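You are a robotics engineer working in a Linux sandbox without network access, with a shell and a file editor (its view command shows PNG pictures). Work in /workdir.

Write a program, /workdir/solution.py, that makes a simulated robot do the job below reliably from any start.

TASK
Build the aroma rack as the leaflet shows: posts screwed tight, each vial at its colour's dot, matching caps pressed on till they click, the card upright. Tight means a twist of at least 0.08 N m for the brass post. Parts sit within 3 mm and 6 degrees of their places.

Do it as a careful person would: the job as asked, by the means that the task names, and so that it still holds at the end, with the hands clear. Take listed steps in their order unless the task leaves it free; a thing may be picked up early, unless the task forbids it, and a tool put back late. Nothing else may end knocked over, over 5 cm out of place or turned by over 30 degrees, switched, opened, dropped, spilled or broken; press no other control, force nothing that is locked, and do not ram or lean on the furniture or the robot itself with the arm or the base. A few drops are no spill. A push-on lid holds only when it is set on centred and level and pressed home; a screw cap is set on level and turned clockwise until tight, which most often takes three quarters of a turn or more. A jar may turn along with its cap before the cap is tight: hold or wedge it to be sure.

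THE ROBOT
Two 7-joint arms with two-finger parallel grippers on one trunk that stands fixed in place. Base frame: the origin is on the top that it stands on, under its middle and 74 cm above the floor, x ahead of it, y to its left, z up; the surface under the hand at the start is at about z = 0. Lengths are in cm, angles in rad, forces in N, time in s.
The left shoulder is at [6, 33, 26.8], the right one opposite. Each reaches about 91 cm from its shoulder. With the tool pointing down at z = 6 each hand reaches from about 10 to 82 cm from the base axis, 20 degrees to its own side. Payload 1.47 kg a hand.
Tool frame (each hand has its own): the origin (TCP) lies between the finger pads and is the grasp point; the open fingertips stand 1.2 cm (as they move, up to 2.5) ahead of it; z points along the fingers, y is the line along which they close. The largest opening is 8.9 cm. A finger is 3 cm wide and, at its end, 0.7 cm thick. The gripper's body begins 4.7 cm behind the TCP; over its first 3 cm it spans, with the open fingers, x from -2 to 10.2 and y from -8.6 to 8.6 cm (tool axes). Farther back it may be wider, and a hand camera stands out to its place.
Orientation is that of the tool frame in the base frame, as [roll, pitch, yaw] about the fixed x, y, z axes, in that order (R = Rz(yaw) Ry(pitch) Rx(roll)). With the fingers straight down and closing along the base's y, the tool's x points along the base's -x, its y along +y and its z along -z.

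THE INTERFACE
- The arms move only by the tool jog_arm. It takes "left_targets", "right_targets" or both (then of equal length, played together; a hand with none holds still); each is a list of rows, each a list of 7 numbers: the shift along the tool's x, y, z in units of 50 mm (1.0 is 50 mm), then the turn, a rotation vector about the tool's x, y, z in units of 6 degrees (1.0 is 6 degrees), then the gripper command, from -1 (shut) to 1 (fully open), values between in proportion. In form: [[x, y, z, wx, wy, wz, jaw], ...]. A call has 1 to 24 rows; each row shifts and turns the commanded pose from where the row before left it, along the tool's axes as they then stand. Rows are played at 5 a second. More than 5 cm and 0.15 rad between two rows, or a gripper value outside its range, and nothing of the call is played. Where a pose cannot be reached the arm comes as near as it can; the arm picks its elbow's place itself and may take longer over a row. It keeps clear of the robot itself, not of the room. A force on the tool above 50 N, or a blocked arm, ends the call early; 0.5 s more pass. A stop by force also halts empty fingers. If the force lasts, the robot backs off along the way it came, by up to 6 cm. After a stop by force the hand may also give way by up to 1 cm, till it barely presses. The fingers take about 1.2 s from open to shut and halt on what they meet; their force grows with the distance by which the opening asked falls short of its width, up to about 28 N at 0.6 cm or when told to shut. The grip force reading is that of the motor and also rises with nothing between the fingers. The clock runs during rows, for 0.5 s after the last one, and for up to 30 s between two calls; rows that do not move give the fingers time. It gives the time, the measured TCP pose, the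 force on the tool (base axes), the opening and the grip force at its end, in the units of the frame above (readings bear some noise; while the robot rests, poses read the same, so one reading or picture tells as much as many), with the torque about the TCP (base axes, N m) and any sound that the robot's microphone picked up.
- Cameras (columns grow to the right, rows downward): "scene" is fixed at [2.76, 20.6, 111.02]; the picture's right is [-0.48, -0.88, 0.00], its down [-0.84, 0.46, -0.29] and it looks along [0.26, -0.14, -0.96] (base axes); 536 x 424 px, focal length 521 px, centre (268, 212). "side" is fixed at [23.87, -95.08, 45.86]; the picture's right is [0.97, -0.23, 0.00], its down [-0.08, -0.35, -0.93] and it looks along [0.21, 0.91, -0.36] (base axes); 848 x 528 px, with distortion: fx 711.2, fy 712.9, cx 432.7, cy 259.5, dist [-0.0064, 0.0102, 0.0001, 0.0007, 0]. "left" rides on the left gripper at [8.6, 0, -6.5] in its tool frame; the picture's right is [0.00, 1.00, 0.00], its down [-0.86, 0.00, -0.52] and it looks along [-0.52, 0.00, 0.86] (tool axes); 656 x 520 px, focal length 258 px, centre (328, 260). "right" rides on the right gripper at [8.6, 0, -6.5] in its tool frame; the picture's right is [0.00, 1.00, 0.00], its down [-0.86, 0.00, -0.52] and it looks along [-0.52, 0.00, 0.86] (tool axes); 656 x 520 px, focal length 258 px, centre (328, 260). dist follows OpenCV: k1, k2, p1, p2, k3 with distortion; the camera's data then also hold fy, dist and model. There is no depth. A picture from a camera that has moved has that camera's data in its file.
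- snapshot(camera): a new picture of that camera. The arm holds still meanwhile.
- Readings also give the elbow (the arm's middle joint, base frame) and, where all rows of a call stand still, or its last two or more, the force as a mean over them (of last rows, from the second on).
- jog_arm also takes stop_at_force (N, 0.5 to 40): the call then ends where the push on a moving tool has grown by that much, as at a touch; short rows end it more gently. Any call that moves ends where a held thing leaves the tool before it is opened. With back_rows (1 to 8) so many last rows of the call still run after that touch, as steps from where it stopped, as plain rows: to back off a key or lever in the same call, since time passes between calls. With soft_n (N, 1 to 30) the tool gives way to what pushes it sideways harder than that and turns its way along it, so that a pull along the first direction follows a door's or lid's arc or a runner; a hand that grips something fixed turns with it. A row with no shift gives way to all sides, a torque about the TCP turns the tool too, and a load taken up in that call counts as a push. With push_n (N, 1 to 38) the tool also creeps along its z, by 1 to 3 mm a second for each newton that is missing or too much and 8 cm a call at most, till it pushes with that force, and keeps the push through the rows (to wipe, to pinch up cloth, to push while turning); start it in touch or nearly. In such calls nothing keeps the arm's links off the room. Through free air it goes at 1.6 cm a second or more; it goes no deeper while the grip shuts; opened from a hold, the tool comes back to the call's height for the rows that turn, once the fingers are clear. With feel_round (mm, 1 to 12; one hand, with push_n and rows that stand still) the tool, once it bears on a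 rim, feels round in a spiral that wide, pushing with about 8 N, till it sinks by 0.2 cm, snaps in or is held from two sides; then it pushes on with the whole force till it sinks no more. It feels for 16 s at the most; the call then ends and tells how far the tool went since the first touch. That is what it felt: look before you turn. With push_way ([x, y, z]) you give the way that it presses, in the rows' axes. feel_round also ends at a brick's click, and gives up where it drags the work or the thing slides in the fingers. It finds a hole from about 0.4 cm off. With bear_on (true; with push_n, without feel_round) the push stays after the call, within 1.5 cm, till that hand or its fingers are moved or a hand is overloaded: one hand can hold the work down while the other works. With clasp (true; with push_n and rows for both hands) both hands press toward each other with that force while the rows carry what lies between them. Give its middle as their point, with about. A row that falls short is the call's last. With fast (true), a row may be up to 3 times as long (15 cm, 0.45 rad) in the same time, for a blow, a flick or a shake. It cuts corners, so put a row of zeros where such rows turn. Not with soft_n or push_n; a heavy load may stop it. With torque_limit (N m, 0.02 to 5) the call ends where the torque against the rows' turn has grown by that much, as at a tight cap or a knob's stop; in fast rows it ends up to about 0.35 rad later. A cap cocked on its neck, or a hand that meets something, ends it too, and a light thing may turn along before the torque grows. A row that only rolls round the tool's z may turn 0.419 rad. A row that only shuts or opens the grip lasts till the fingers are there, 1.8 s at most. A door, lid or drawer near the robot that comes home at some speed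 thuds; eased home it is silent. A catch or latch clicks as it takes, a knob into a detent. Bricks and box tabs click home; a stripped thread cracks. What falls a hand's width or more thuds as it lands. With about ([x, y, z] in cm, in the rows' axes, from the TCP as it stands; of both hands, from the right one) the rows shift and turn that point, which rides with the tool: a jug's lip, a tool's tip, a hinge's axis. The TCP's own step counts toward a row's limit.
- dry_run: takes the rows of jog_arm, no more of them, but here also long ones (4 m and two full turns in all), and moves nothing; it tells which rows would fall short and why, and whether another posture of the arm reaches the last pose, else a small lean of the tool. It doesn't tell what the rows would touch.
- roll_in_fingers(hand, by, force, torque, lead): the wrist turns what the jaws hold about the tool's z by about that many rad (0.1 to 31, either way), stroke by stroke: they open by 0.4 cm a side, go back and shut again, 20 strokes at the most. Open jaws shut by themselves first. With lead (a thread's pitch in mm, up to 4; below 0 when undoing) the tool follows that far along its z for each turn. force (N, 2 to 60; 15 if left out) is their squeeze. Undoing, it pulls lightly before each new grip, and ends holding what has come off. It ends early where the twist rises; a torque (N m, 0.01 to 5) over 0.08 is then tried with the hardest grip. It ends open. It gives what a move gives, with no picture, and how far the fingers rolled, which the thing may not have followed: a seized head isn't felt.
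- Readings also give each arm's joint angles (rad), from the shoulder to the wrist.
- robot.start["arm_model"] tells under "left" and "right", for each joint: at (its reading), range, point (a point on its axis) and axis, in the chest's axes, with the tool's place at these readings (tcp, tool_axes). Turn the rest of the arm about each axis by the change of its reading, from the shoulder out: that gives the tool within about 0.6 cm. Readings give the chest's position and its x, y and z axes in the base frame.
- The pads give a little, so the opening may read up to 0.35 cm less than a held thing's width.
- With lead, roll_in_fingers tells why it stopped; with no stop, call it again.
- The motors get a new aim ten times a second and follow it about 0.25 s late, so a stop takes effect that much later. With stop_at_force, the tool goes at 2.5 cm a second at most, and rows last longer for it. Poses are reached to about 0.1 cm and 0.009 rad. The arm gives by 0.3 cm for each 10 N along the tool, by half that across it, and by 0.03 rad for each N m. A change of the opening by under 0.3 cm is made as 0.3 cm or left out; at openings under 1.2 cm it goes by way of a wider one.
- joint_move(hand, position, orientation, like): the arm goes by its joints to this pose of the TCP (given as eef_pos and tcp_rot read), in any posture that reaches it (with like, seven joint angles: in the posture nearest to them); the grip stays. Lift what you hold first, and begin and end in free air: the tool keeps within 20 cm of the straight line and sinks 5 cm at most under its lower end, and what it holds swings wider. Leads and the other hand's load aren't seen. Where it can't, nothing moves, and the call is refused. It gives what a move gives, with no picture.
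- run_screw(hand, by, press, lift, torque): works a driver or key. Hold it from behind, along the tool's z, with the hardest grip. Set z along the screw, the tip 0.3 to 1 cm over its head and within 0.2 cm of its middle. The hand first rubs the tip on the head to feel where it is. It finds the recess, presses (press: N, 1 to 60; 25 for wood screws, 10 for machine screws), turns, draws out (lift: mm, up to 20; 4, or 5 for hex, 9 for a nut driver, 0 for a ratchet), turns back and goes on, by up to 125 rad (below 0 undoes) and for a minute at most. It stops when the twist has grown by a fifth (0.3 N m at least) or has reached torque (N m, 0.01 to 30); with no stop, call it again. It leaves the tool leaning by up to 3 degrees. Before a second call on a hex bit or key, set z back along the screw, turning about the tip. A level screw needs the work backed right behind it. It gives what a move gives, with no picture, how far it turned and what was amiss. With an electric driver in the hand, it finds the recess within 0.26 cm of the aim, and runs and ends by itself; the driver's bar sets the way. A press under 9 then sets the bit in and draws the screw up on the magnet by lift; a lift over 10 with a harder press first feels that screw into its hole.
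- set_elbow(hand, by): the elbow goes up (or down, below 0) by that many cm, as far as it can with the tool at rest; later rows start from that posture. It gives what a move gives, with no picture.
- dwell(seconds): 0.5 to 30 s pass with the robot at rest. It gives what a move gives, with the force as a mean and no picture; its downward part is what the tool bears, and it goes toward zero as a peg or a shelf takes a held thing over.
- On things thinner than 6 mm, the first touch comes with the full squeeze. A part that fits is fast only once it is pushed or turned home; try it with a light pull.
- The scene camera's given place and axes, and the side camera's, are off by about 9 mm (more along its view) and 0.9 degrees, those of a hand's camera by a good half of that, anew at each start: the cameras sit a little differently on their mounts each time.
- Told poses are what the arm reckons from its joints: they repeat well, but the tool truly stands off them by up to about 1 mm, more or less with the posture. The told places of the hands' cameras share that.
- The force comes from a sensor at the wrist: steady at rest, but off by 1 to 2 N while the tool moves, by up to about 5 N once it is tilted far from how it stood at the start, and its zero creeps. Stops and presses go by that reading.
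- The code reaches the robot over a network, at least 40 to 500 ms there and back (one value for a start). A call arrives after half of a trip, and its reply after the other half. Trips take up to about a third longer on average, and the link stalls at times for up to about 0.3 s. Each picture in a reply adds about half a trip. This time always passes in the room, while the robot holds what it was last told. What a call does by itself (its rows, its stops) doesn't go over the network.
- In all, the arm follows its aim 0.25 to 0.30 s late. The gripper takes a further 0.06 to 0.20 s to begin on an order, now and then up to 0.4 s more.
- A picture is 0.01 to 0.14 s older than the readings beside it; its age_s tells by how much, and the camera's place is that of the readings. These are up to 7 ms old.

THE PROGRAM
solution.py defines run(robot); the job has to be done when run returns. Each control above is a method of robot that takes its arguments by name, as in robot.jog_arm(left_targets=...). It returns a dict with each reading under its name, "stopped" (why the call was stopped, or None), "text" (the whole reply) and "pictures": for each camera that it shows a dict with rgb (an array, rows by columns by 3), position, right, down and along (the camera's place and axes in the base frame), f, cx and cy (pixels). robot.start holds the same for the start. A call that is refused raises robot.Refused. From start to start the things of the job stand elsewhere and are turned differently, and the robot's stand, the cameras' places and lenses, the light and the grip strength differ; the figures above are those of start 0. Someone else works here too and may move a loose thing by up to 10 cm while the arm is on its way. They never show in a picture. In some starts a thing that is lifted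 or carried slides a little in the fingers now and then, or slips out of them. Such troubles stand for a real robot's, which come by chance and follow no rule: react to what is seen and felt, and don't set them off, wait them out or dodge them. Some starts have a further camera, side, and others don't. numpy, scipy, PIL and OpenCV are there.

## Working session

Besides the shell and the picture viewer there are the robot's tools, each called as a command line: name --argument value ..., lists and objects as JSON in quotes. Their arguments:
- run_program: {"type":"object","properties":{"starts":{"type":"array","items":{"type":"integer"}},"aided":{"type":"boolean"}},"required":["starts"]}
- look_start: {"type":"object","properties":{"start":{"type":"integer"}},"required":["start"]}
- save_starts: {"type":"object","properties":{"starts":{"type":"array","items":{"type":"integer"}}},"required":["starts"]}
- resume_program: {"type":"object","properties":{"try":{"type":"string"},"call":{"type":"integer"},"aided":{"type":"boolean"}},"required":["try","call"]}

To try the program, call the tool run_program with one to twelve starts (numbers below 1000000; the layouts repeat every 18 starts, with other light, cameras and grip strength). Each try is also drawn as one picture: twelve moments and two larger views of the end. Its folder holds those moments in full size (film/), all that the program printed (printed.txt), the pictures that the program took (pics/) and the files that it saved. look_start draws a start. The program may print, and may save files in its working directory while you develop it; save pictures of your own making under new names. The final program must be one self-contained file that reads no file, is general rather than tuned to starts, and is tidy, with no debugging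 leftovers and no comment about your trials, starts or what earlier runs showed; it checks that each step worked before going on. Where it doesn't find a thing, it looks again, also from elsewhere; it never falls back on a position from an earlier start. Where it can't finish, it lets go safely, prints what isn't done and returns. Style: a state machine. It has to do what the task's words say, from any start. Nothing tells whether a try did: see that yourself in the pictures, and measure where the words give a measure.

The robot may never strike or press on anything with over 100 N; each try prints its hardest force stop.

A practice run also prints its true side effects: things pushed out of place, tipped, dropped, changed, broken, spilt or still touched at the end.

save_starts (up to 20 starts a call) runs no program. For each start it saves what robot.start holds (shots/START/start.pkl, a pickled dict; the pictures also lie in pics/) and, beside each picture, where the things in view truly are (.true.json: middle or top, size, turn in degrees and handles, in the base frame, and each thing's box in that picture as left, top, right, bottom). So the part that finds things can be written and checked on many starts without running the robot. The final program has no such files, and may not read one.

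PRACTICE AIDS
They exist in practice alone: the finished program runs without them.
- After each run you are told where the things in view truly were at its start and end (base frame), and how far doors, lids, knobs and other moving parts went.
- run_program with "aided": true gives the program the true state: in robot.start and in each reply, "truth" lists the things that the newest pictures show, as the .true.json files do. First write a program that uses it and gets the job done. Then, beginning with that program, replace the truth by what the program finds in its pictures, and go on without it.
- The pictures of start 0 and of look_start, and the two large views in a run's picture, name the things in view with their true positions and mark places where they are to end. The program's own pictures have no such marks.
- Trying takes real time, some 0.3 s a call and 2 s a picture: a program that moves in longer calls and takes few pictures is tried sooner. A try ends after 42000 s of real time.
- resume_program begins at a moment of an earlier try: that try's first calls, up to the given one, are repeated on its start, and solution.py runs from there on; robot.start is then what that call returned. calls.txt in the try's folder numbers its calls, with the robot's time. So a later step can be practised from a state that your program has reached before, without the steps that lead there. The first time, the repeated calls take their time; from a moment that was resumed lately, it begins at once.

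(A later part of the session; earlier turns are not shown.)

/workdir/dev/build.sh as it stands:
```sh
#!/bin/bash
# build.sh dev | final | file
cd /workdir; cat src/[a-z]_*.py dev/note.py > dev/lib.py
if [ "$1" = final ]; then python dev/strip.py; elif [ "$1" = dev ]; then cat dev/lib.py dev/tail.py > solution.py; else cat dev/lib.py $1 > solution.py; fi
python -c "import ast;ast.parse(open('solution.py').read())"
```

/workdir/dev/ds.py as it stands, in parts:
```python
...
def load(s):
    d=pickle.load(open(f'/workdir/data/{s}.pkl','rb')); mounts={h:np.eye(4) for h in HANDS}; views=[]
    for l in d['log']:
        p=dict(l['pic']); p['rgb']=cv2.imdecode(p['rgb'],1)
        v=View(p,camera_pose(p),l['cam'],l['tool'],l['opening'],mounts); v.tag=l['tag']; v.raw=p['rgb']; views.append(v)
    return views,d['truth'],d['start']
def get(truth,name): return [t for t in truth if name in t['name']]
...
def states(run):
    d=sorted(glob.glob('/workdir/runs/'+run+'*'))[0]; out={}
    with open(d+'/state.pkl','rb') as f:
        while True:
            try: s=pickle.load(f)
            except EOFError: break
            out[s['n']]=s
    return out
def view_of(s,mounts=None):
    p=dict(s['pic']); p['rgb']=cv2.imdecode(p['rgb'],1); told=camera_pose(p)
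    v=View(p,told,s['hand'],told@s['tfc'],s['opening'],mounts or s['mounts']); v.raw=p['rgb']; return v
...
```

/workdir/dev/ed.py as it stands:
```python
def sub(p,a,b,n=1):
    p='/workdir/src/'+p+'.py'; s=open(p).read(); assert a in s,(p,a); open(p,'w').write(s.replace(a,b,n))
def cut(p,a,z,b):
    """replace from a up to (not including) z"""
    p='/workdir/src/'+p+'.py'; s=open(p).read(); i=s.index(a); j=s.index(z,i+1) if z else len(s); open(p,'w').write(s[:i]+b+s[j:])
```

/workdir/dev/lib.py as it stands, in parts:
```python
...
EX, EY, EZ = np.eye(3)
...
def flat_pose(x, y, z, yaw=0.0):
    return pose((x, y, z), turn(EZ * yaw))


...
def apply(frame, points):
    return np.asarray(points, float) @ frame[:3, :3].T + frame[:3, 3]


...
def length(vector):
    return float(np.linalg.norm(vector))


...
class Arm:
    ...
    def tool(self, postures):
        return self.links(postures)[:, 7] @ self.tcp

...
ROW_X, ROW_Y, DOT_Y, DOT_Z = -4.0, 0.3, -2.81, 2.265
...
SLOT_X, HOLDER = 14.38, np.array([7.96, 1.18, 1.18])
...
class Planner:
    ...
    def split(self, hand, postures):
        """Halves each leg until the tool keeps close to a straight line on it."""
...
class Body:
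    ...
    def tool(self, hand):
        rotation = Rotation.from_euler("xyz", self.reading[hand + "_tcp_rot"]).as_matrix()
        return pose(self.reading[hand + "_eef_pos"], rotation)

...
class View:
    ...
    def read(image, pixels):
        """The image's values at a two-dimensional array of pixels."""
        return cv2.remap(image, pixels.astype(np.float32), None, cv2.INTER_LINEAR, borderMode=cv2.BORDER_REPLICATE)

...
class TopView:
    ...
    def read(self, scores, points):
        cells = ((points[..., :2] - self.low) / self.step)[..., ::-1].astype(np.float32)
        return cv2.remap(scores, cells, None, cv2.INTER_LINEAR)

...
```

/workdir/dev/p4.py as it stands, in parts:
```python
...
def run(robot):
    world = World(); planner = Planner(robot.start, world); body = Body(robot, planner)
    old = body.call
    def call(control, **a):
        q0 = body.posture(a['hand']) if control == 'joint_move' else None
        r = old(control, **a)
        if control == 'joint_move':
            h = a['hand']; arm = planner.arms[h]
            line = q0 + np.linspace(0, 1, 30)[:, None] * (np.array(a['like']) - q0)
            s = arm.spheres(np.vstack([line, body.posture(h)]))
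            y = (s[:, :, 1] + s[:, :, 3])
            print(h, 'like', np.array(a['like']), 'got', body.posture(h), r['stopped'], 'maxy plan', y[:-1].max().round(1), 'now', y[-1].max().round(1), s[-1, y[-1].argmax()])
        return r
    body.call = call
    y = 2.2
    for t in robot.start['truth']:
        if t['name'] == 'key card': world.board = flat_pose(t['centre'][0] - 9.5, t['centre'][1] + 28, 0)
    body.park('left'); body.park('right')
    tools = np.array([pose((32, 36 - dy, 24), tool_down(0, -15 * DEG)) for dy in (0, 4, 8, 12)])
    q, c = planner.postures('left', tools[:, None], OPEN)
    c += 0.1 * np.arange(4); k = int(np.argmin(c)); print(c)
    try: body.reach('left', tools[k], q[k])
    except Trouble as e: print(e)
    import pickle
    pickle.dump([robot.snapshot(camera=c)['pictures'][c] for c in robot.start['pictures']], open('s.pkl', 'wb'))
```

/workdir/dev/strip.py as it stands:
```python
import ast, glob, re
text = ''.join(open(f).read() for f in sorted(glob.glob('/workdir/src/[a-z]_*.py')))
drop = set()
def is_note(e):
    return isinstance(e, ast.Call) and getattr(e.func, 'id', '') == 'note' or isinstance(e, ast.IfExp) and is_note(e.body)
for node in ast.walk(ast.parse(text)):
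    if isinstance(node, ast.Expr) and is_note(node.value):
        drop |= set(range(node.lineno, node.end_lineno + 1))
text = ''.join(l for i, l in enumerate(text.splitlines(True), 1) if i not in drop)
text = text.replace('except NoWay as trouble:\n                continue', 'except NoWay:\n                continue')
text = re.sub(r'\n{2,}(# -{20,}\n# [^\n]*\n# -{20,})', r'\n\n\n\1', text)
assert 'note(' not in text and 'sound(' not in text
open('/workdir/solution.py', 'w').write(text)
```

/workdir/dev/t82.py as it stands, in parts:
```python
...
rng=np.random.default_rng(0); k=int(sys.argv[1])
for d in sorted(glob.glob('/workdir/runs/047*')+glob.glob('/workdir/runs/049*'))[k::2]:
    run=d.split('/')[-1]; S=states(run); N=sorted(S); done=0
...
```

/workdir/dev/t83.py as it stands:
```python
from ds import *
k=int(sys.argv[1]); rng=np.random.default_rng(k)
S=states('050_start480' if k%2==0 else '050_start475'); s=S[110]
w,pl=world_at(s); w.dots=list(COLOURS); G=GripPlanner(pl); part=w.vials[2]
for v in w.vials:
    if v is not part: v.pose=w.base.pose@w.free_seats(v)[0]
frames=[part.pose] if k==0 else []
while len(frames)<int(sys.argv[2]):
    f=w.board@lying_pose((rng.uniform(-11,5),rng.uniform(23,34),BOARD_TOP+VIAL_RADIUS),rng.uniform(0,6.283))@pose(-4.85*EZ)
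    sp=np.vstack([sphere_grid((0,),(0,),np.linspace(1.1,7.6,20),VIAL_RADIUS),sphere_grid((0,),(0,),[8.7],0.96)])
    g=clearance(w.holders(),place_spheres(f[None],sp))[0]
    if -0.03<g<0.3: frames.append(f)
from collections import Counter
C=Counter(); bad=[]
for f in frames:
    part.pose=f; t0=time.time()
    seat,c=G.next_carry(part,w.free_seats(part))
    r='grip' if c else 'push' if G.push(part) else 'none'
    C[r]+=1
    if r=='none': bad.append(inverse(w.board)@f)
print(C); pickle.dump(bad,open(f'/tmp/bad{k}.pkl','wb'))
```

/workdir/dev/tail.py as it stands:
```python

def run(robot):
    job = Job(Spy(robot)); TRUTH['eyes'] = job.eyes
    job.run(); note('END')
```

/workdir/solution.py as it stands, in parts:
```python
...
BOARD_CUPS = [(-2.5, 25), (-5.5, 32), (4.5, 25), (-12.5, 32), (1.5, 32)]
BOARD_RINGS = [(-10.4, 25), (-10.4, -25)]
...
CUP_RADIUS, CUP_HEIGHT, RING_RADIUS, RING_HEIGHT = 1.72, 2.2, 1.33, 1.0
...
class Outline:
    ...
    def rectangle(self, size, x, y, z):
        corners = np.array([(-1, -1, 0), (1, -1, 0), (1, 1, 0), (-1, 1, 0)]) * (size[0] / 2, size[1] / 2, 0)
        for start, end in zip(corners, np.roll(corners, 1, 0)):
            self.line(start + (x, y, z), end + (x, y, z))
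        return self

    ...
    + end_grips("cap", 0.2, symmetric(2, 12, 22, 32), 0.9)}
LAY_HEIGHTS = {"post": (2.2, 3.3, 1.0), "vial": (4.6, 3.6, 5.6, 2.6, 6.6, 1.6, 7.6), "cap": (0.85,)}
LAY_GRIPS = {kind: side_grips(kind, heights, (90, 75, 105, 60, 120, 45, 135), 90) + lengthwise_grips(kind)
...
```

```bash
cd /workdir; cat > dev/low.py <<'E'
import sys,re,glob
for d in sorted(glob.glob('/workdir/runs/'+sys.argv[1]+'*')):
    print('==',d[-12:])
    L=open(d+'/log.txt',errors='ignore').read().replace('np.float64','').split('END',1)[1].splitlines()
    out=[];cur=None
    for i,l in enumerate(L):
        if 'lowered' in l:
            m=re.search(r'lowered (\(.*?\)+) \[([^\]]*)\]',l); z=float(m.group(2).split()[2])
            cur=(cur or 0)+1; last=(m.group(1),z)
        elif re.search('TROUBLE|DROP|END|PLAN|REVISIT',l):
            if cur: out.append(f'   low x{cur} last {last}'); cur=None
            out.append(l[:75])
    print('\n'.join(x for x in out if 'PLAN' not in x and 'END' not in x and 'x1 last' not in x)[:1800])
E
python dev/low.py 050_start470; python dev/low.py 050_start475;  python dev/low.py 050_start482
```

```text
== 050_start470
[604 1285s p169] DROP 0.70 [ 30.23 -14.33   9.79] [([26.4, -16.3, 2.6], -73
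   low x35 last ('(-0.3, 0.0, -2.6)', 1.21)
[771 1488s p212] TROUBLE insert the card does not go down to its place 
   low x35 last ('(-0.3, 0.0, -2.6)', 1.01)
[947 1716s p257] TROUBLE insert the card does not go down to its place 
   low x35 last ('(-0.3, 0.0, -2.6)', 1.04)
[1123 1944s p302] TROUBLE insert the card does not go down to its place 
   low x17 last ('(-0.1, 0.0, -1.3)', -0.02)
[1230 2097s p329] TROUBLE verify the card leans in its slot 
[1236 2105s p331] REVISIT card 
[1276 2178s p342] DROP 0.25 [ 37.31 -21.33   9.67] [([41.3, -19.6, 1.7], 10
   low x7 last ('(-0.3, 0.0, 0.0)', -0.05)
[1347 2309s p360] TROUBLE verify the card leans in its slot 
[1353 2317s p362] REVISIT card 
[1425 2440s p378] DROP 0.44 [ 35.8  -18.38   8.89] [([31.3, -16.2, 1.0], -1
   low x35 last ('(-0.3, 0.0, -2.6)', 1.16)
[1591 2647s p421] TROUBLE insert the card does not go down to its place 
   low x35 last ('(-0.3, 0.0, -2.6)', 1.14)
[1770 2875s p466] TROUBLE insert the card does not go down to its place 
[1837 3001s p483] DROP 0.38 [ 32.8  -22.5    9.86] [([28.4, -21.1, 2.2], -1
   low x35 last ('(-0.3, 0.0, -2.6)', 1.41)
[2004 3201s p526] TROUBLE insert the card does not go down to its place 
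   low x17 last ('(-0.1, 0.0, -1.3)', -0.07)
[2111 3356s p553] TROUBLE verify the card leans in its slot 
[2117 3365s p555] REVISIT card 
[2178 3469s p569] DROP 0.43 [ 32.66 -22.54   9.89] [([28.5, -20.7, 2.2], 65
   low x35 last ('(-0.3, 0.0, -2.6)', 1.05)
[2362 3722s p615] TROUBLE insert the card does not go down to its place 
   low x35 last ('(-0.3, 0.0, -2.6)', 1.14)
[2542 3952s p660] TROUBLE insert the card does not go down to its place 
   low x8 last ('(0.0, 0.0, 1.3)', -0.11)
[2637 4119s p684] DROP 0.45 [ 32
== 050_start475
[644 1392s p186] DROP 0.82 [ 33.29 -28.03  12.11] [([38.6, -34.2, 1.0], -16
   low x35 last ('(-0.3, 0.0, -2.6)', 1.26)
[811 1601s p229] TROUBLE insert the card does not go down to its place 
   low x8 last ('(0.0, 0.0, 1.3)', -0.1)
[878 1708s p247] TROUBLE verify the card leans in its slot 
[884 1719s p249] REVISIT card 
[935 1812s p262] DROP 0.88 [ 30.67 -27.62  10.13] [([37.4, -29.7, 1.0], 71.
   low x35 last ('(-0.3, 0.0, -2.6)', 1.2)
[1118 2065s p308] TROUBLE insert the card does not go down to its place 
[1144 2117s p314] TROUBLE take the card is not between the fingers 
[1223 2265s p335] DROP 0.56 [ 34.79 -30.67   8.42] [([32.7, -29.9, 2.8], 80
   low x7 last ('(-0.3, 0.0, 0.0)', -0.02)
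[1280 2360s p350] TROUBLE verify the card leans in its slot 
[1286 2368s p352] REVISIT card 
[1326 2453s p363] DROP 0.78 [ 31.55 -30.21   9.25] [([39.4, -30.3, 1.0], -1
   low x35 last ('(-0.3, 0.0, -2.6)', 1.21)
[1494 2675s p406] TROUBLE insert the card does not go down to its place 
   low x8 last ('(0.0, 0.0, 1.3)', -0.17)
[1609 2880s p436] DROP 0.79 [ 32.44 -30.19   9.83] [([39.7, -27.7, 1.0], 84
   low x35 last ('(-0.3, 0.0, -2.6)', 1.15)
[1793 3141s p482] TROUBLE insert the card does not go down to its place 
[2034 3499s p552] TROUBLE choose the card could not be fitted 
== 050_start482
[618 1396s p174] DROP 0.00 [ 39.56 -27.06   5.54] [([34.3, -27.5, 1.7], 90.
   low x35 last ('(-0.3, 0.0, -2.6)', 1.01)
[784 1623s p217] TROUBLE insert the card does not go down to its place 
[849 1738s p234] TROUBLE verify the card leans in its slot 
[855 1746s p236] REVISIT card 
[902 1833s p248] DROP 0.37 [ 33.09 -23.03  11.24] [([27.5, -24.1, 1.0], -69
   low x35 last ('(-0.3, 0.0, -2.6)', 1.11)
[1104 2128s p300] TROUBLE insert the card does not go down to its place 
   low x3 last ('(-0.1, 0.0, 0.0)', -0.22)
[1154 2217s p313] TROUBLE verify the card leans in its slot 
[1161 2229s p315] REVISIT card 
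[1210 2325s p327] DROP 0.87 [ 24.29 -16.13   9.8 ] [([24.6, -7.7, 2.7], 162
   low x35 last ('(-0.3, 0.0, -2.6)', 1.13)
[1434 2692s p382] TROUBLE insert the card does not go down to its place 
   low x35 last ('(-0.3, 0.0, -2.6)', 0.9)
[1611 2938s p427] TROUBLE insert the card does not go down to its place 
   low x35 last ('(-0.3, 0.0, -2.6)', 1.17)
[1794 3183s p472] TROUBLE insert the card does not go down to its place 
[1841 3277s p483] TROUBLE verify the card leans in its slot 
[1849 3296s p485] REVISIT card 
[1911 3403s p499] DROP 0.44 [ 31.05 -16.19  11.44] [([34.5, -13.0, 1.0], 12
   low x35 last ('(-0.3, 0.0, -2.6)', 1.11)
[2077 3626s p542] TROUBLE insert the card does not go down to its place 
   low x3 last ('(-0.1, 0.0, 0.0)', -0.16)
[2128 3714s p555] TROUBLE verify the card leans in its slot 
[2135 3724s p557] REVISIT card 
[2178 3813s p568] DROP 0.97 [ 20.07 -13.38  12.9 ] [([13.5, -11.7, 2.0], -1
[2304 4160s p591] TROUBLE choose the card could not be fitted 
```

```bash
cd /workdir/dev; cat > t84.py <<'E'
from ds import *
import re
R=[]
for d in sorted(glob.glob('/workdir/runs/050*')+glob.glob('/workdir/runs/049*')):
    run=d.split('/')[-1]; S=states(run); L=open(d+'/log.txt',errors='ignore').read().replace('np.float64','').splitlines()
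    groups=[];cur=[]
    for l in L:
        m=re.search(r' p(\d+)\] lowered (\(.*?\)+) \[([^\]]*)\]',l)
        if m:
            n=int(m.group(1)); s=S[n]
            if s['load'] and s['load'][0]=='card' and abs((view_of(s).tool@s['load'][1])[2,2])>0.9 and length((view_of(s).tool@s['load'][1])[:2,3]-(s['poses']['base']@flat_pose(SLOT_X,ROW_Y,0))[:2,3])<1.5: cur.append((n,m.group(2),float(m.group(3).split()[2])))
        elif re.search('TROUBLE|PLAN|END|lean',l) and cur: groups.append(cur); cur=[]
    for g in groups:
        n=g[0][0]; s=S[n]; v=view_of(s); f=v.tool@s['load'][1]; B=s['poses']['base']
        # errors of card and base over the group
        ec=[];eb=[];ey=[]
        for n2,_,_ in g:
            s2=S[n2]; t=get(s2['truth'],'key card'); b=get(s2['truth'],'rack base'); f2=s2['told']=None
            f2=view_of(s2).tool@s2['load'][1]
            if t and b:
                ec.append(B[:3,:3].T@(apply(f2,4.5*EZ)-t[0]['centre'])); eb.append(B[:3,:3].T@(s2['poses']['base'][:3,3]-b[0]['centre'])); ey.append((t[0]['yaw']-b[0]['yaw']+90)%180-90)
        e=np.mean(ec,0)-np.mean(eb,0)
        print(run[2:3],run[-3:],n,'edge' if s['opening']>5 else 'face',s['hand'][0],'n',len(g),'ok ' if g[-1][2]<0.5 else 'BAD',g[-1][1],'rel err along/across',e[:2],'yaw',round(np.mean(ey[:7]),1),'tool x,z.slot',(B[:3,:3].T@v.tool[:3,2]).round(1))
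E
python t84.py
```

```text
9 469 172 face r n 3 ok  (-0.1, 0.0) rel err along/across [0.12 0.14] yaw 0.0 tool x,z.slot [-0. -0. -1.]
9 469 197 edge l n 1 ok  (0.0, 0.0) rel err along/across [0.03 0.25] yaw 0.0 tool x,z.slot [-0.   0.9 -0.5]
9 469 218 edge l n 2 ok  (0.1, 0.0) rel err along/across [0.08 0.09] yaw 0.5 tool x,z.slot [-0.   1.  -0.3]
9 469 234 edge l n 2 ok  (0.1, 0.0) rel err along/across [ 0.08 -0.15] yaw 0.0 tool x,z.slot [-0.   0.9 -0.5]
9 470 148 face r n 1 ok  (0.0, 0.0) rel err along/across [ 0.18 -0.1 ] yaw 0.0 tool x,z.slot [-0.  0. -1.]
9 470 164 edge l n 17 BAD (-0.0, -0.3) rel err along/across [-0.06  0.07] yaw -1.9 tool x,z.slot [-0.  -1.  -0.3]
9 470 191 edge l n 4 ok  (0.0, 0.1) rel err along/across [-0.08  0.14] yaw 0.2 tool x,z.slot [-0.   0.9 -0.5]
9 478 166 face r n 1 ok  (0.0, 0.0) rel err along/across [0.06 0.01] yaw 1.0 tool x,z.slot [-0.  0. -1.]
9 478 183 face r n 1 ok  (0.0, 0.0) rel err along/across [ 0.07 -0.  ] yaw 0.0 tool x,z.slot [-0.  0. -1.]
9 480 148 face r n 1 ok  (0.0, 0.0) rel err along/across [0.09 0.03] yaw 0.0 tool x,z.slot [ 0. -0. -1.]
9 482 165 face r n 3 ok  (-0.1, 0.0) rel err along/across [ 0.12 -0.03] yaw 0.0 tool x,z.slot [ 0.  0. -1.]
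9 482 189 edge l n 5 ok  (-0.0, -0.1) rel err along/across [ 0.06 -0.05] yaw 0.0 tool x,z.slot [-0.  -0.9 -0.5]
9 482 208 face r n 17 BAD (-0.0, -0.3) rel err along/across [ 0.92 -0.08] yaw 1.0 tool x,z.slot [-0. -0. -1.]
9 482 237 face l n 17 BAD (-0.0, -0.3) rel err along/across [ 0.69 -0.01] yaw 0.0 tool x,z.slot [ 0.  0. -1.]
9 482 264 face r n 17 BAD (-0.0, -0.3) rel err along/across [0.57 0.08] yaw 0.3 tool x,z.slot [ 0.3  0.  -1. ]
9 482 301 face l n 1 ok  (0.0, 0.0) rel err along/across [0.16 0.02] yaw 0.0 tool x,z.slot [ 0.3  0.  -1. ]
9 482 318 edge l n 5 ok  (-0.0, -0.1) rel err along/across [0.04 0.02] yaw 0.8 tool x,z.slot [ 0.  -0.9 -0.5]
9 482 344 face r n 1 ok  (0.0, 0.0) rel err along/across [0.12 0.12] yaw 0.0 tool x,z.slot [-0.  0. -1.]
9 482 377 edge r n 5 ok  (-0.0, -0.1) rel err along/across [ 0.07 -0.09] yaw 0.8 tool x,z.slot [ 0.  -0.9 -0.5]
9 482 396 edge l n 3 ok  (-0.1, 0.0) rel err along/across [0.06 0.07] yaw 0.3 tool x,z.slot [ 0.  -0.9 -0.5]
9 484 161 face r n 1 ok  (0.0, 0.0) rel err along/across [-0.04 -0.1 ] yaw 0.0 tool x,z.slot [-0. -0. -1.]
9 484 183 edge l n 5 ok  (-0.0, -0.1) rel err along/across [0.01 0.06] yaw 0.0 tool x,z.slot [ 0.   0.9 -0.5]
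9 484 208 edge l n 5 ok  (-0.0, -0.1) rel err along/across [0.   0.11] yaw 0.0 tool x,z.slot [-0.   0.9 -0.5]
9 484 254 edge l n 1 ok  (0.0, 0.0) rel err along/across [0.01 0.03] yaw 0.0 tool x,z.slot [-0.   0.9 -0.5]
9 484 276 edge l n 2 ok  (0.1, 0.0) rel err along/across [0.04 0.05] yaw -0.5 tool x,z.slot [ 0.   0.9 -0.5]
9 484 298 edge l n 5 ok  (-0.0, -0.1) rel err along/across [-0.01  0.08] yaw 0.0 tool x,z.slot [ 0.   0.9 -0.5]
9 484 328 edge l n 7 ok  (-0.2, 0.0) rel err along/across [-0.02  0.04] yaw -0.1 tool x,z.slot [ 0.   0.9 -0.5]
9 484 360 edge l n 6 ok  (0.2, 0.0) rel err along/across [-0.01  0.04] yaw -0.7 tool x,z.slot [ 0.   0.9 -0.5]
0 469 172 face r n 1 ok  (0.0, 0.0, (0.0)) rel err along/across [0.19 0.13] yaw 0.0 tool x,z.slot [ 0.  0. -1.]
0 469 189 face l n 3 ok  (-0.1, 0.0, (0.0)) rel err along/across [0.13 0.06] yaw 0.0 tool x,z.slot [-0. -0. -1.]
0 469 217 edge l n 1 ok  (0.0, 0.0, 0.0) rel err along/across [0.08 0.12] yaw 0.0 tool x,z.slot [-0.   0.9 -0.5]
0 469 239 face l n 1 ok  (0.0, 0.0, (0.0)) rel err along/across [-0.13  0.02] yaw 0.0 tool x,z.slot [-0.  0. -1.]
0 469 270 edge r n 6 ok  (0.3, 0.0, 0.0) rel err along/across [ 0.05 -0.18] yaw -0.3 tool x,z.slot [ 0.   0.9 -0.5]
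0 469 309 edge r n 7 ok  (-0.3, 0.0, 0.0) rel err along/across [0.01 0.09] yaw 0.0 tool x,z.slot [-0.   0.9 -0.5]
0 469 337 edge l n 1 ok  (0.0, 0.0, 0.0) rel err along/across [0.02 0.07] yaw 0.0 tool x,z.slot [ 0.   0.9 -0.3]
0 469 367 edge r n 1 ok  (0.0, 0.0, 0.0) rel err along/across [0.07 0.13] yaw 0.0 tool x,z.slot [ 0.   0.9 -0.5]
0 470 157 face r n 5 ok  (-0.0, -0.1, (0.0)) rel err along/across [ 0.13 -0.01] yaw 0.0 tool x,z.slot [ 0.  0. -1.]
0 470 177 edge l n 35 BAD (-0.3, 0.0, -2.6) rel err along/across [0.03 0.09] yaw -0.6 tool x,z.slot [-0.  -0.9 -0.5]
0 470 222 edge l n 35 BAD (-0.3, 0.0, -2.6) rel err along/across [-0.08 -0.03] yaw -0.9 tool x,z.slot [-0.  -0.9 -0.5]
0 470 267 edge l n 35 BAD (-0.3, 0.0, -2.6) rel err along/across [0.04 0.09] yaw -0.3 tool x,z.slot [ 0.   0.9 -0.5]
0 470 312 edge r n 17 ok  (-0.1, 0.0, -1.3) rel err along/across [-0.03  0.16] yaw 1.0 tool x,z.slot [ 0.   0.9 -0.5]
0 470 353 edge l n 7 ok  (-0.3, 0.0, 0.0) rel err along/across [-0.01  0.  ] yaw -0.9 tool x,z.slot [ 0.  -1.  -0.3]
0 470 386 edge l n 35 BAD (-0.3, 0.0, -2.6) rel err along/across [0.03 0.01] yaw -1.3 tool x,z.slot [ 0.  -0.9 -0.5]
0 470 431 edge r n 35 BAD (-0.3, 0.0, -2.6) rel err along/across [ 0.01 -0.07] yaw -0.3 tool x,z.slot [ 0.  -0.9 -0.5]
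0 470 476 edge l n 1 ok  (0.0, 0.0, 0.0) rel err along/across [-0.13  0.03] yaw 0.0 tool x,z.slot [-0.   0.9 -0.5]
0 470 491 edge l n 35 BAD (-0.3, 0.0, -2.6) rel err along/across [-0.22  0.01] yaw 2.3 tool x,z.slot [-0.  -0.7 -0.7]
0 470 536 edge l n 17 ok  (-0.1, 0.0, -1.3) rel err along/across [ 0.07 -0.03] yaw 1.9 tool x,z.slot [ 0.   0.7 -0.7]
0 470 580 edge l n 35 BAD (-0.3, 0.0, -2.6) rel err along/across [0.05 0.06] yaw -1.0 tool x,z.slot [-0.   0.9 -0.5]
0 470 625 edge r n 35 BAD (-0.3, 0.0, -2.6) rel err along/across [0.02 0.02] yaw 0.0 tool x,z.slot [ 0.  -0.9 -0.5]
0 470 670 edge l n 8 ok  (0.0, 0.0, 1.3) rel err along/across [ 0.03 -0.02] yaw -1.0 tool x,z.slot [-0.  -0.9 -0.5]
0 470 692 edge l n 1 ok  (0.0, 0.0, 0.0) rel err along/across [0.06 0.14] yaw 0.0 tool x,z.slot [-0.   0.9 -0.5]
0 470 720 edge l n 15 ok  (0.0, 0.0, -1.3) rel err along/across [0.08 0.01] yaw 0.7 tool x,z.slot [-0.  -0.9 -0.5]
0 471 161 face r n 1 ok  (0.0, 0.0, (0.0)) rel err along/across [-0.16 -0.04] yaw 0.0 tool x,z.slot [-0.  0. -1.]
0 471 180 face r n 1 ok  (0.0, 0.0, (0.0)) rel err along/across [-0.14 -0.03] yaw 0.0 tool x,z.slot [-0.  0. -1.]
0 471 201 edge r n 2 ok  (0.1, 0.0, 0.0) rel err along/across [ 0.11 -0.26] yaw -0.5 tool x,z.slot [ 0.  -0.9 -0.5]
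0 471 217 face r n 17 BAD (-0.0, -0.3, (0.0)) rel err along/across [0.87 0.01] yaw 0.0 tool x,z.slot [-0. -0. -1.]
0 471 248 edge l n 1 ok  (0.0, 0.0, 0.0) rel err along/across [-0.05  0.04] yaw 1.0 tool x,z.slot [ 0.  -0.9 -0.5]
0 471 273 face l n 6 ok  (0.2, 0.0, (0.0)) rel err along/across [-0.07 -0.01] yaw 0.0 tool x,z.slot [ 0.3 -0.  -1. ]
0 471 304 edge l n 1 ok  (0.0, 0.0, 0.0) rel err along/across [0.03 0.07] yaw 1.0 tool x,z.slot [ 0.  -0.9 -0.5]
0 471 339 edge r n 17 ok  (-0.1, 0.0, -1.3) rel err along/across [ 0.1  -0.12] yaw 0.7 tool x,z.slot [-0.  -0.9 -0.5]
0 471 376 edge l n 3 ok  (-0.1, 0.0, 0.0) rel err along/across [ 0.   -0.06] yaw -0.7 tool x,z.slot [-0.  -0.9 -0.5]
0 473 152 face r n 1 ok  (0.0, 0.0, (0.0)) rel err along/across [ 0.11 -0.01] yaw 0.0 tool x,z.slot [ 0. -0. -1.]
0 475 174 face r n 3 ok  (-0.1, 0.0, (0.0)) rel err along/across [ 0.14 -0.09] yaw -1.0 tool x,z.slot [-0. -0. -1.]
0 475 194 edge r n 35 BAD (-0.3, 0.0, -2.6) rel err along/across [-0.03 -0.35] yaw -1.0 tool x,z.slot [-0.  -0.9 -0.5]
0 475 239 edge r n 8 ok  (0.0, 0.0, 1.3) rel err along/across [-0.08 -0.03] yaw -1.0 tool x,z.slot [ 0.  -0.9 -0.5]
0 475 273 edge r n 35 BAD (-0.3, 0.0, -2.6) rel err along/across [-0.04 -0.32] yaw -1.3 tool x,z.slot [ 0.  -0.9 -0.5]
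0 475 328 edge r n 1 ok  (0.0, 0.0, 0.0) rel err along/across [-0.03 -0.12] yaw 0.0 tool x,z.slot [ 0.  -0.9 -0.5]
0 475 343 edge r n 7 ok  (-0.3, 0.0, 0.0) rel err along/across [-0.06 -0.22] yaw 0.0 tool x,z.slot [-0.  -0.9 -0.5]
0 475 371 edge r n 35 BAD (-0.3, 0.0, -2.6) rel err along/across [-0.07 -0.29] yaw -1.0 tool x,z.slot [-0.  -0.9 -0.5]
0 475 422 edge r n 8 ok  (0.0, 0.0, 1.3) rel err along/across [-0.16 -0.1 ] yaw -0.6 tool x,z.slot [ 0.  -0.9 -0.5]
0 475 447 edge r n 35 BAD (-0.3, 0.0, -2.6) rel err along/across [-0.03 -0.34] yaw -1.0 tool x,z.slot [-0.  -0.9 -0.5]
0 478 184 face r n 3 ok  (-0.1, 0.0, (0.0)) rel err along/across [ 0.06 -0.05] yaw 0.0 tool x,z.slot [-0.  0. -1.]
0 478 202 edge l n 1 ok  (0.0, 0.0, 0.0) rel err along/across [ 0.02 -0.19] yaw 1.0 tool x,z.slot [ 0.  -0.9 -0.3]
0 478 242 edge l n 1 ok  (0.0, 0.0, 0.0) rel err along/across [ 0.05 -0.12] yaw 1.0 tool x,z.slot [ 0.  -0.9 -0.5]
0 478 264 edge l n 1 ok  (0.0, 0.0, 0.0) rel err along/across [ 0.08 -0.02] yaw 0.0 tool x,z.slot [-0.  -1.  -0.3]
0 478 279 edge l n 1 ok  (0.0, 0.0, 0.0) rel err along/across [ 0.09 -0.09] yaw 0.0 tool x,z.slot [-0.  -0.9 -0.5]
0 478 304 edge l n 4 ok  (0.2, 0.0, 0.0) rel err along/across [0.11 0.23] yaw -0.5 tool x,z.slot [-0.  -0.9 -0.5]
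0 478 329 edge l n 1 ok  (0.0, 0.0, 0.0) rel err along/across [ 0.03 -0.05] yaw 0.0 tool x,z.slot [ 0.  -0.9 -0.5]
0 478 358 edge l n 1 ok  (0.0, 0.0, 0.0) rel err along/across [ 0.1  -0.01] yaw 0.0 tool x,z.slot [-0.  -0.9 -0.5]
0 482 165 face r n 1 ok  (0.0, 0.0, (0.0)) rel err along/across [ 0.09 -0.02] yaw 0.0 tool x,z.slot [ 0.  0. -1.]
0 482 182 edge l n 35 BAD (-0.3, 0.0, -2.6) rel err along/across [0.07 0.05] yaw 0.6 tool x,z.slot [ 0.  -0.9 -0.3]
0 482 233 edge r n 1 ok  (0.0, 0.0, 0.0) rel err along/across [0.04 0.09] yaw 1.0 tool x,z.slot [-0.   0.9 -0.5]
0 482 265 edge l n 35 BAD (-0.3, 0.0, -2.6) rel err along/across [ 0.02 -0.02] yaw 0.7 tool x,z.slot [ 0.  -0.9 -0.5]
0 482 310 edge l n 3 ok  (-0.1, 0.0, 0.0) rel err along/across [-0.01 -0.  ] yaw 0.0 tool x,z.slot [-0.  -0.9 -0.5]
0 482 347 edge l n 35 BAD (-0.3, 0.0, -2.6) rel err along/across [0.1  0.02] yaw 0.0 tool x,z.slot [ 0.  -0.9 -0.5]
0 482 392 edge l n 35 BAD (-0.3, 0.0, -2.6) rel err along/across [0.04 0.01] yaw 0.0 tool x,z.slot [-0.  -0.9 -0.5]
0 482 437 edge r n 35 BAD (-0.3, 0.0, -2.6) rel err along/across [-0.06  0.15] yaw 0.0 tool x,z.slot [-0.   0.9 -0.5]
0 482 482 edge l n 1 ok  (0.0, 0.0, 0.0) rel err along/across [-0.03  0.12] yaw 0.0 tool x,z.slot [ 0.   0.9 -0.5]
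0 482 507 edge l n 35 BAD (-0.3, 0.0, -2.6) rel err along/across [ 0.03 -0.  ] yaw 0.4 tool x,z.slot [-0.  -0.9 -0.5]
0 482 552 edge l n 3 ok  (-0.1, 0.0, 0.0) rel err along/across [0.02 0.04] yaw 0.0 tool x,z.slot [-0.  -0.9 -0.5]
```

```bash
cd /workdir/dev; cat > _e.py <<'E'
from ed import *
sub('i_grip','''LAY_HEIGHTS = {"post": (2.2, 3.3, 1.0), "vial": (4.6, 3.6, 5.6, 2.6, 6.6, 1.6, 7.6), "cap": (0.85,)}''',
'''LAY_HEIGHTS = {"post": (2.2, 3.3, 1.0, 4.3, 0.0), "cap": (0.85,),
               "vial": (4.6, 3.6, 5.6, 2.6, 6.6, 1.6, 7.6, 0.8, 8.3, 0.0, 9.0)}''')
E
PYTHONPATH=. python _e.py; ./build.sh dev; cp ../data/final_047.py ../solution.py
(time python t83.py 0 60) > /tmp/a0 2>&1 & python t83.py 1 60 > /tmp/a1; wait; cat /tmp/a0 /tmp/a1
cat > t85.py <<'E'
from ds import *
bad=sum([pickle.load(open(f'/tmp/bad{k}.pkl','rb')) for k in (0,1)],[])
ims=[]
for f in bad[:18]:
    im=np.full((300,420,3),255,np.uint8); P=lambda p:(int((p[0]+16)*17),int((p[1]-20)*17))
    for c in BOARD_CUPS: cv2.circle(im,P(c),int(CUP_RADIUS*17),(0,120,200),-1)
    cv2.circle(im,P(BOARD_RINGS[0]),int(RING_RADIUS*17),(0,180,220),-1)
    for r,z in ((1.21,8.48),(0.96,9.6)):
        a=f[:3,2]; n=np.cross(EZ,a); o=f[:3,3]
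        cv2.fillPoly(im,[np.array([P(o+s*r*n+t*z*a) for s,t in ((1,0),(1,1),(-1,1),(-1,0))])],(0,160,0))
    cv2.rectangle(im,(0,0),(419,299),(0,0,0)); ims.append(im)
while len(ims)%3: ims.append(ims[0]*0)
cv2.imwrite('/workdir/v/a.png',np.vstack([np.hstack(ims[i:i+3]) for i in range(0,len(ims),3)]))
E
python t85.py
```

```text
Counter({'grip': 50, 'push': 6, 'none': 4})

real	2m3.026s
user	2m1.019s
sys	0m0.659s
Counter({'grip': 54, 'push': 4, 'none': 2})
```

View /workdir/v/a.png

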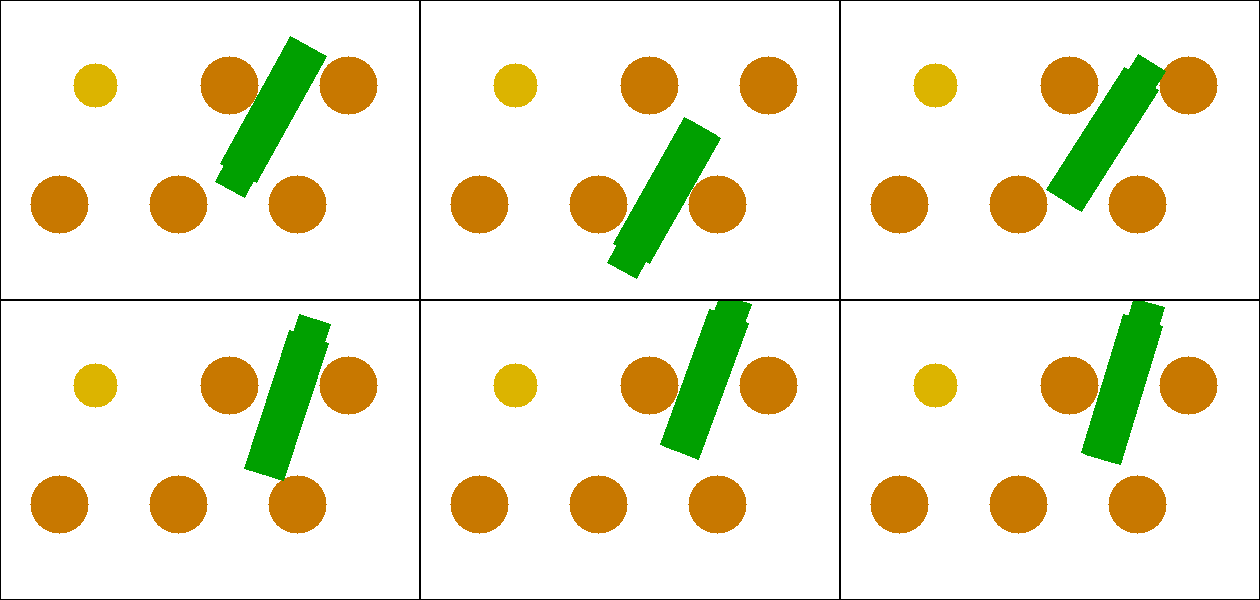

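```bash
cd /workdir; ls; ls dev data src; wc -l src/*.py; cat dev/build.sh
```

```text
data
dev
pics
runs
shots
solution.py
src
start0
v
data:
0.cal
0.pkl
0.world
1.cal
1.pkl
1.world
10.cal
10.pkl
10.world
108.cal
108.pkl
11.cal
11.pkl
11.world
115.cal
115.pkl
12.cal
12.pkl
12.world
13.cal
13.pkl
13.world
14.cal
14.pkl
14.world
15.cal
15.pkl
15.world
16.cal
16.pkl
16.world
17.cal
17.pkl
17.world
2.cal
2.pkl
2.world
3.cal
3.pkl
3.world
4.cal
4.pkl
4.world
5.cal
5.pkl
5.world
6.cal
6.pkl
6.world
7.cal
7.pkl
7.world
8.cal
8.pkl
8.world
9.cal
9.pkl
9.world
colours.pkl
final_045.py
final_047.py
src_030
src_044
src_047

dev:
__pycache__
_a.txt
_b.txt
_e.py
_p.py
_tail.py
build.sh
bycall.py
crops.py
ds.py
ed.py
end.py
geo.py
grips.py
last.py
lib.py
log.sh
low.py
mk.py
mkres.py
mkres2.py
note.py
p10.py
p11.py
p12.py
p13.py
p14.py
p15.py
p2.py
p3.py
p4.py
p5.py
p6.py
p7.py
p8.py
p9.py
probe.py
slides.py
sol_021.py
strip.py
t1.py
t10.py
t11.py
t12.py
t13.py
t14.py
t15.py
t16.py
t17.py
t18.py
t19.py
t2.py
t20.py
t21.py
t22.py
t23.py
t24.py
t25.py
t26.py
t27.py
t28.py
t29.py
t3.py
t30.py
t31.py
t32.py
t33.py
t34.py
t35.py
t36.py
t37.py
t38.py
t39.py
t4.py
t40.py
t41.py
t42.py
t43.py
t44.py
t45.py
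t46.py
t47.py
t48.py
t49.py
t5.py
t50.py
t51.py
t52.py
t53.py
t54.py
t55.py
t56.py
t57.py
t58.py
t59.py
t6.py
t60.py
t61.py
t62.py
t63.py
t64.py
t65.py
t66.py
t67.py
t7.py
t70.py
t71.py
t72.py
t73.py
t74.py
t75.py
t76.py
t77.py
t78.py
t79.py
t8.py
t80.py
t81.py
t82.py
t83.py
t84.py
t85.py
t9.py
tail.py
tr.py
tro.sh
unused.py
viz.py

src:
a_head.py
b_arm.py
c_world.py
d_plan.py
e_body.py
f_see.py
g_find.py
h_eyes.py
i_grip.py
j_hands.py
k_fit.py
z_job.py
   127 src/a_head.py
   127 src/b_arm.py
   248 src/c_world.py
   181 src/d_plan.py
   141 src/e_body.py
   250 src/f_see.py
   481 src/g_find.py
   234 src/h_eyes.py
   347 src/i_grip.py
   233 src/j_hands.py
   149 src/k_fit.py
   229 src/z_job.py
  2747 total
#!/bin/bash
# build.sh dev | final | file
cd /workdir; cat src/[a-z]_*.py dev/note.py > dev/lib.py
if [ "$1" = final ]; then python dev/strip.py; elif [ "$1" = dev ]; then cat dev/lib.py dev/tail.py > solution.py; else cat dev/lib.py $1 > solution.py; fi
python -c "import ast;ast.parse(open('solution.py').read())"
```

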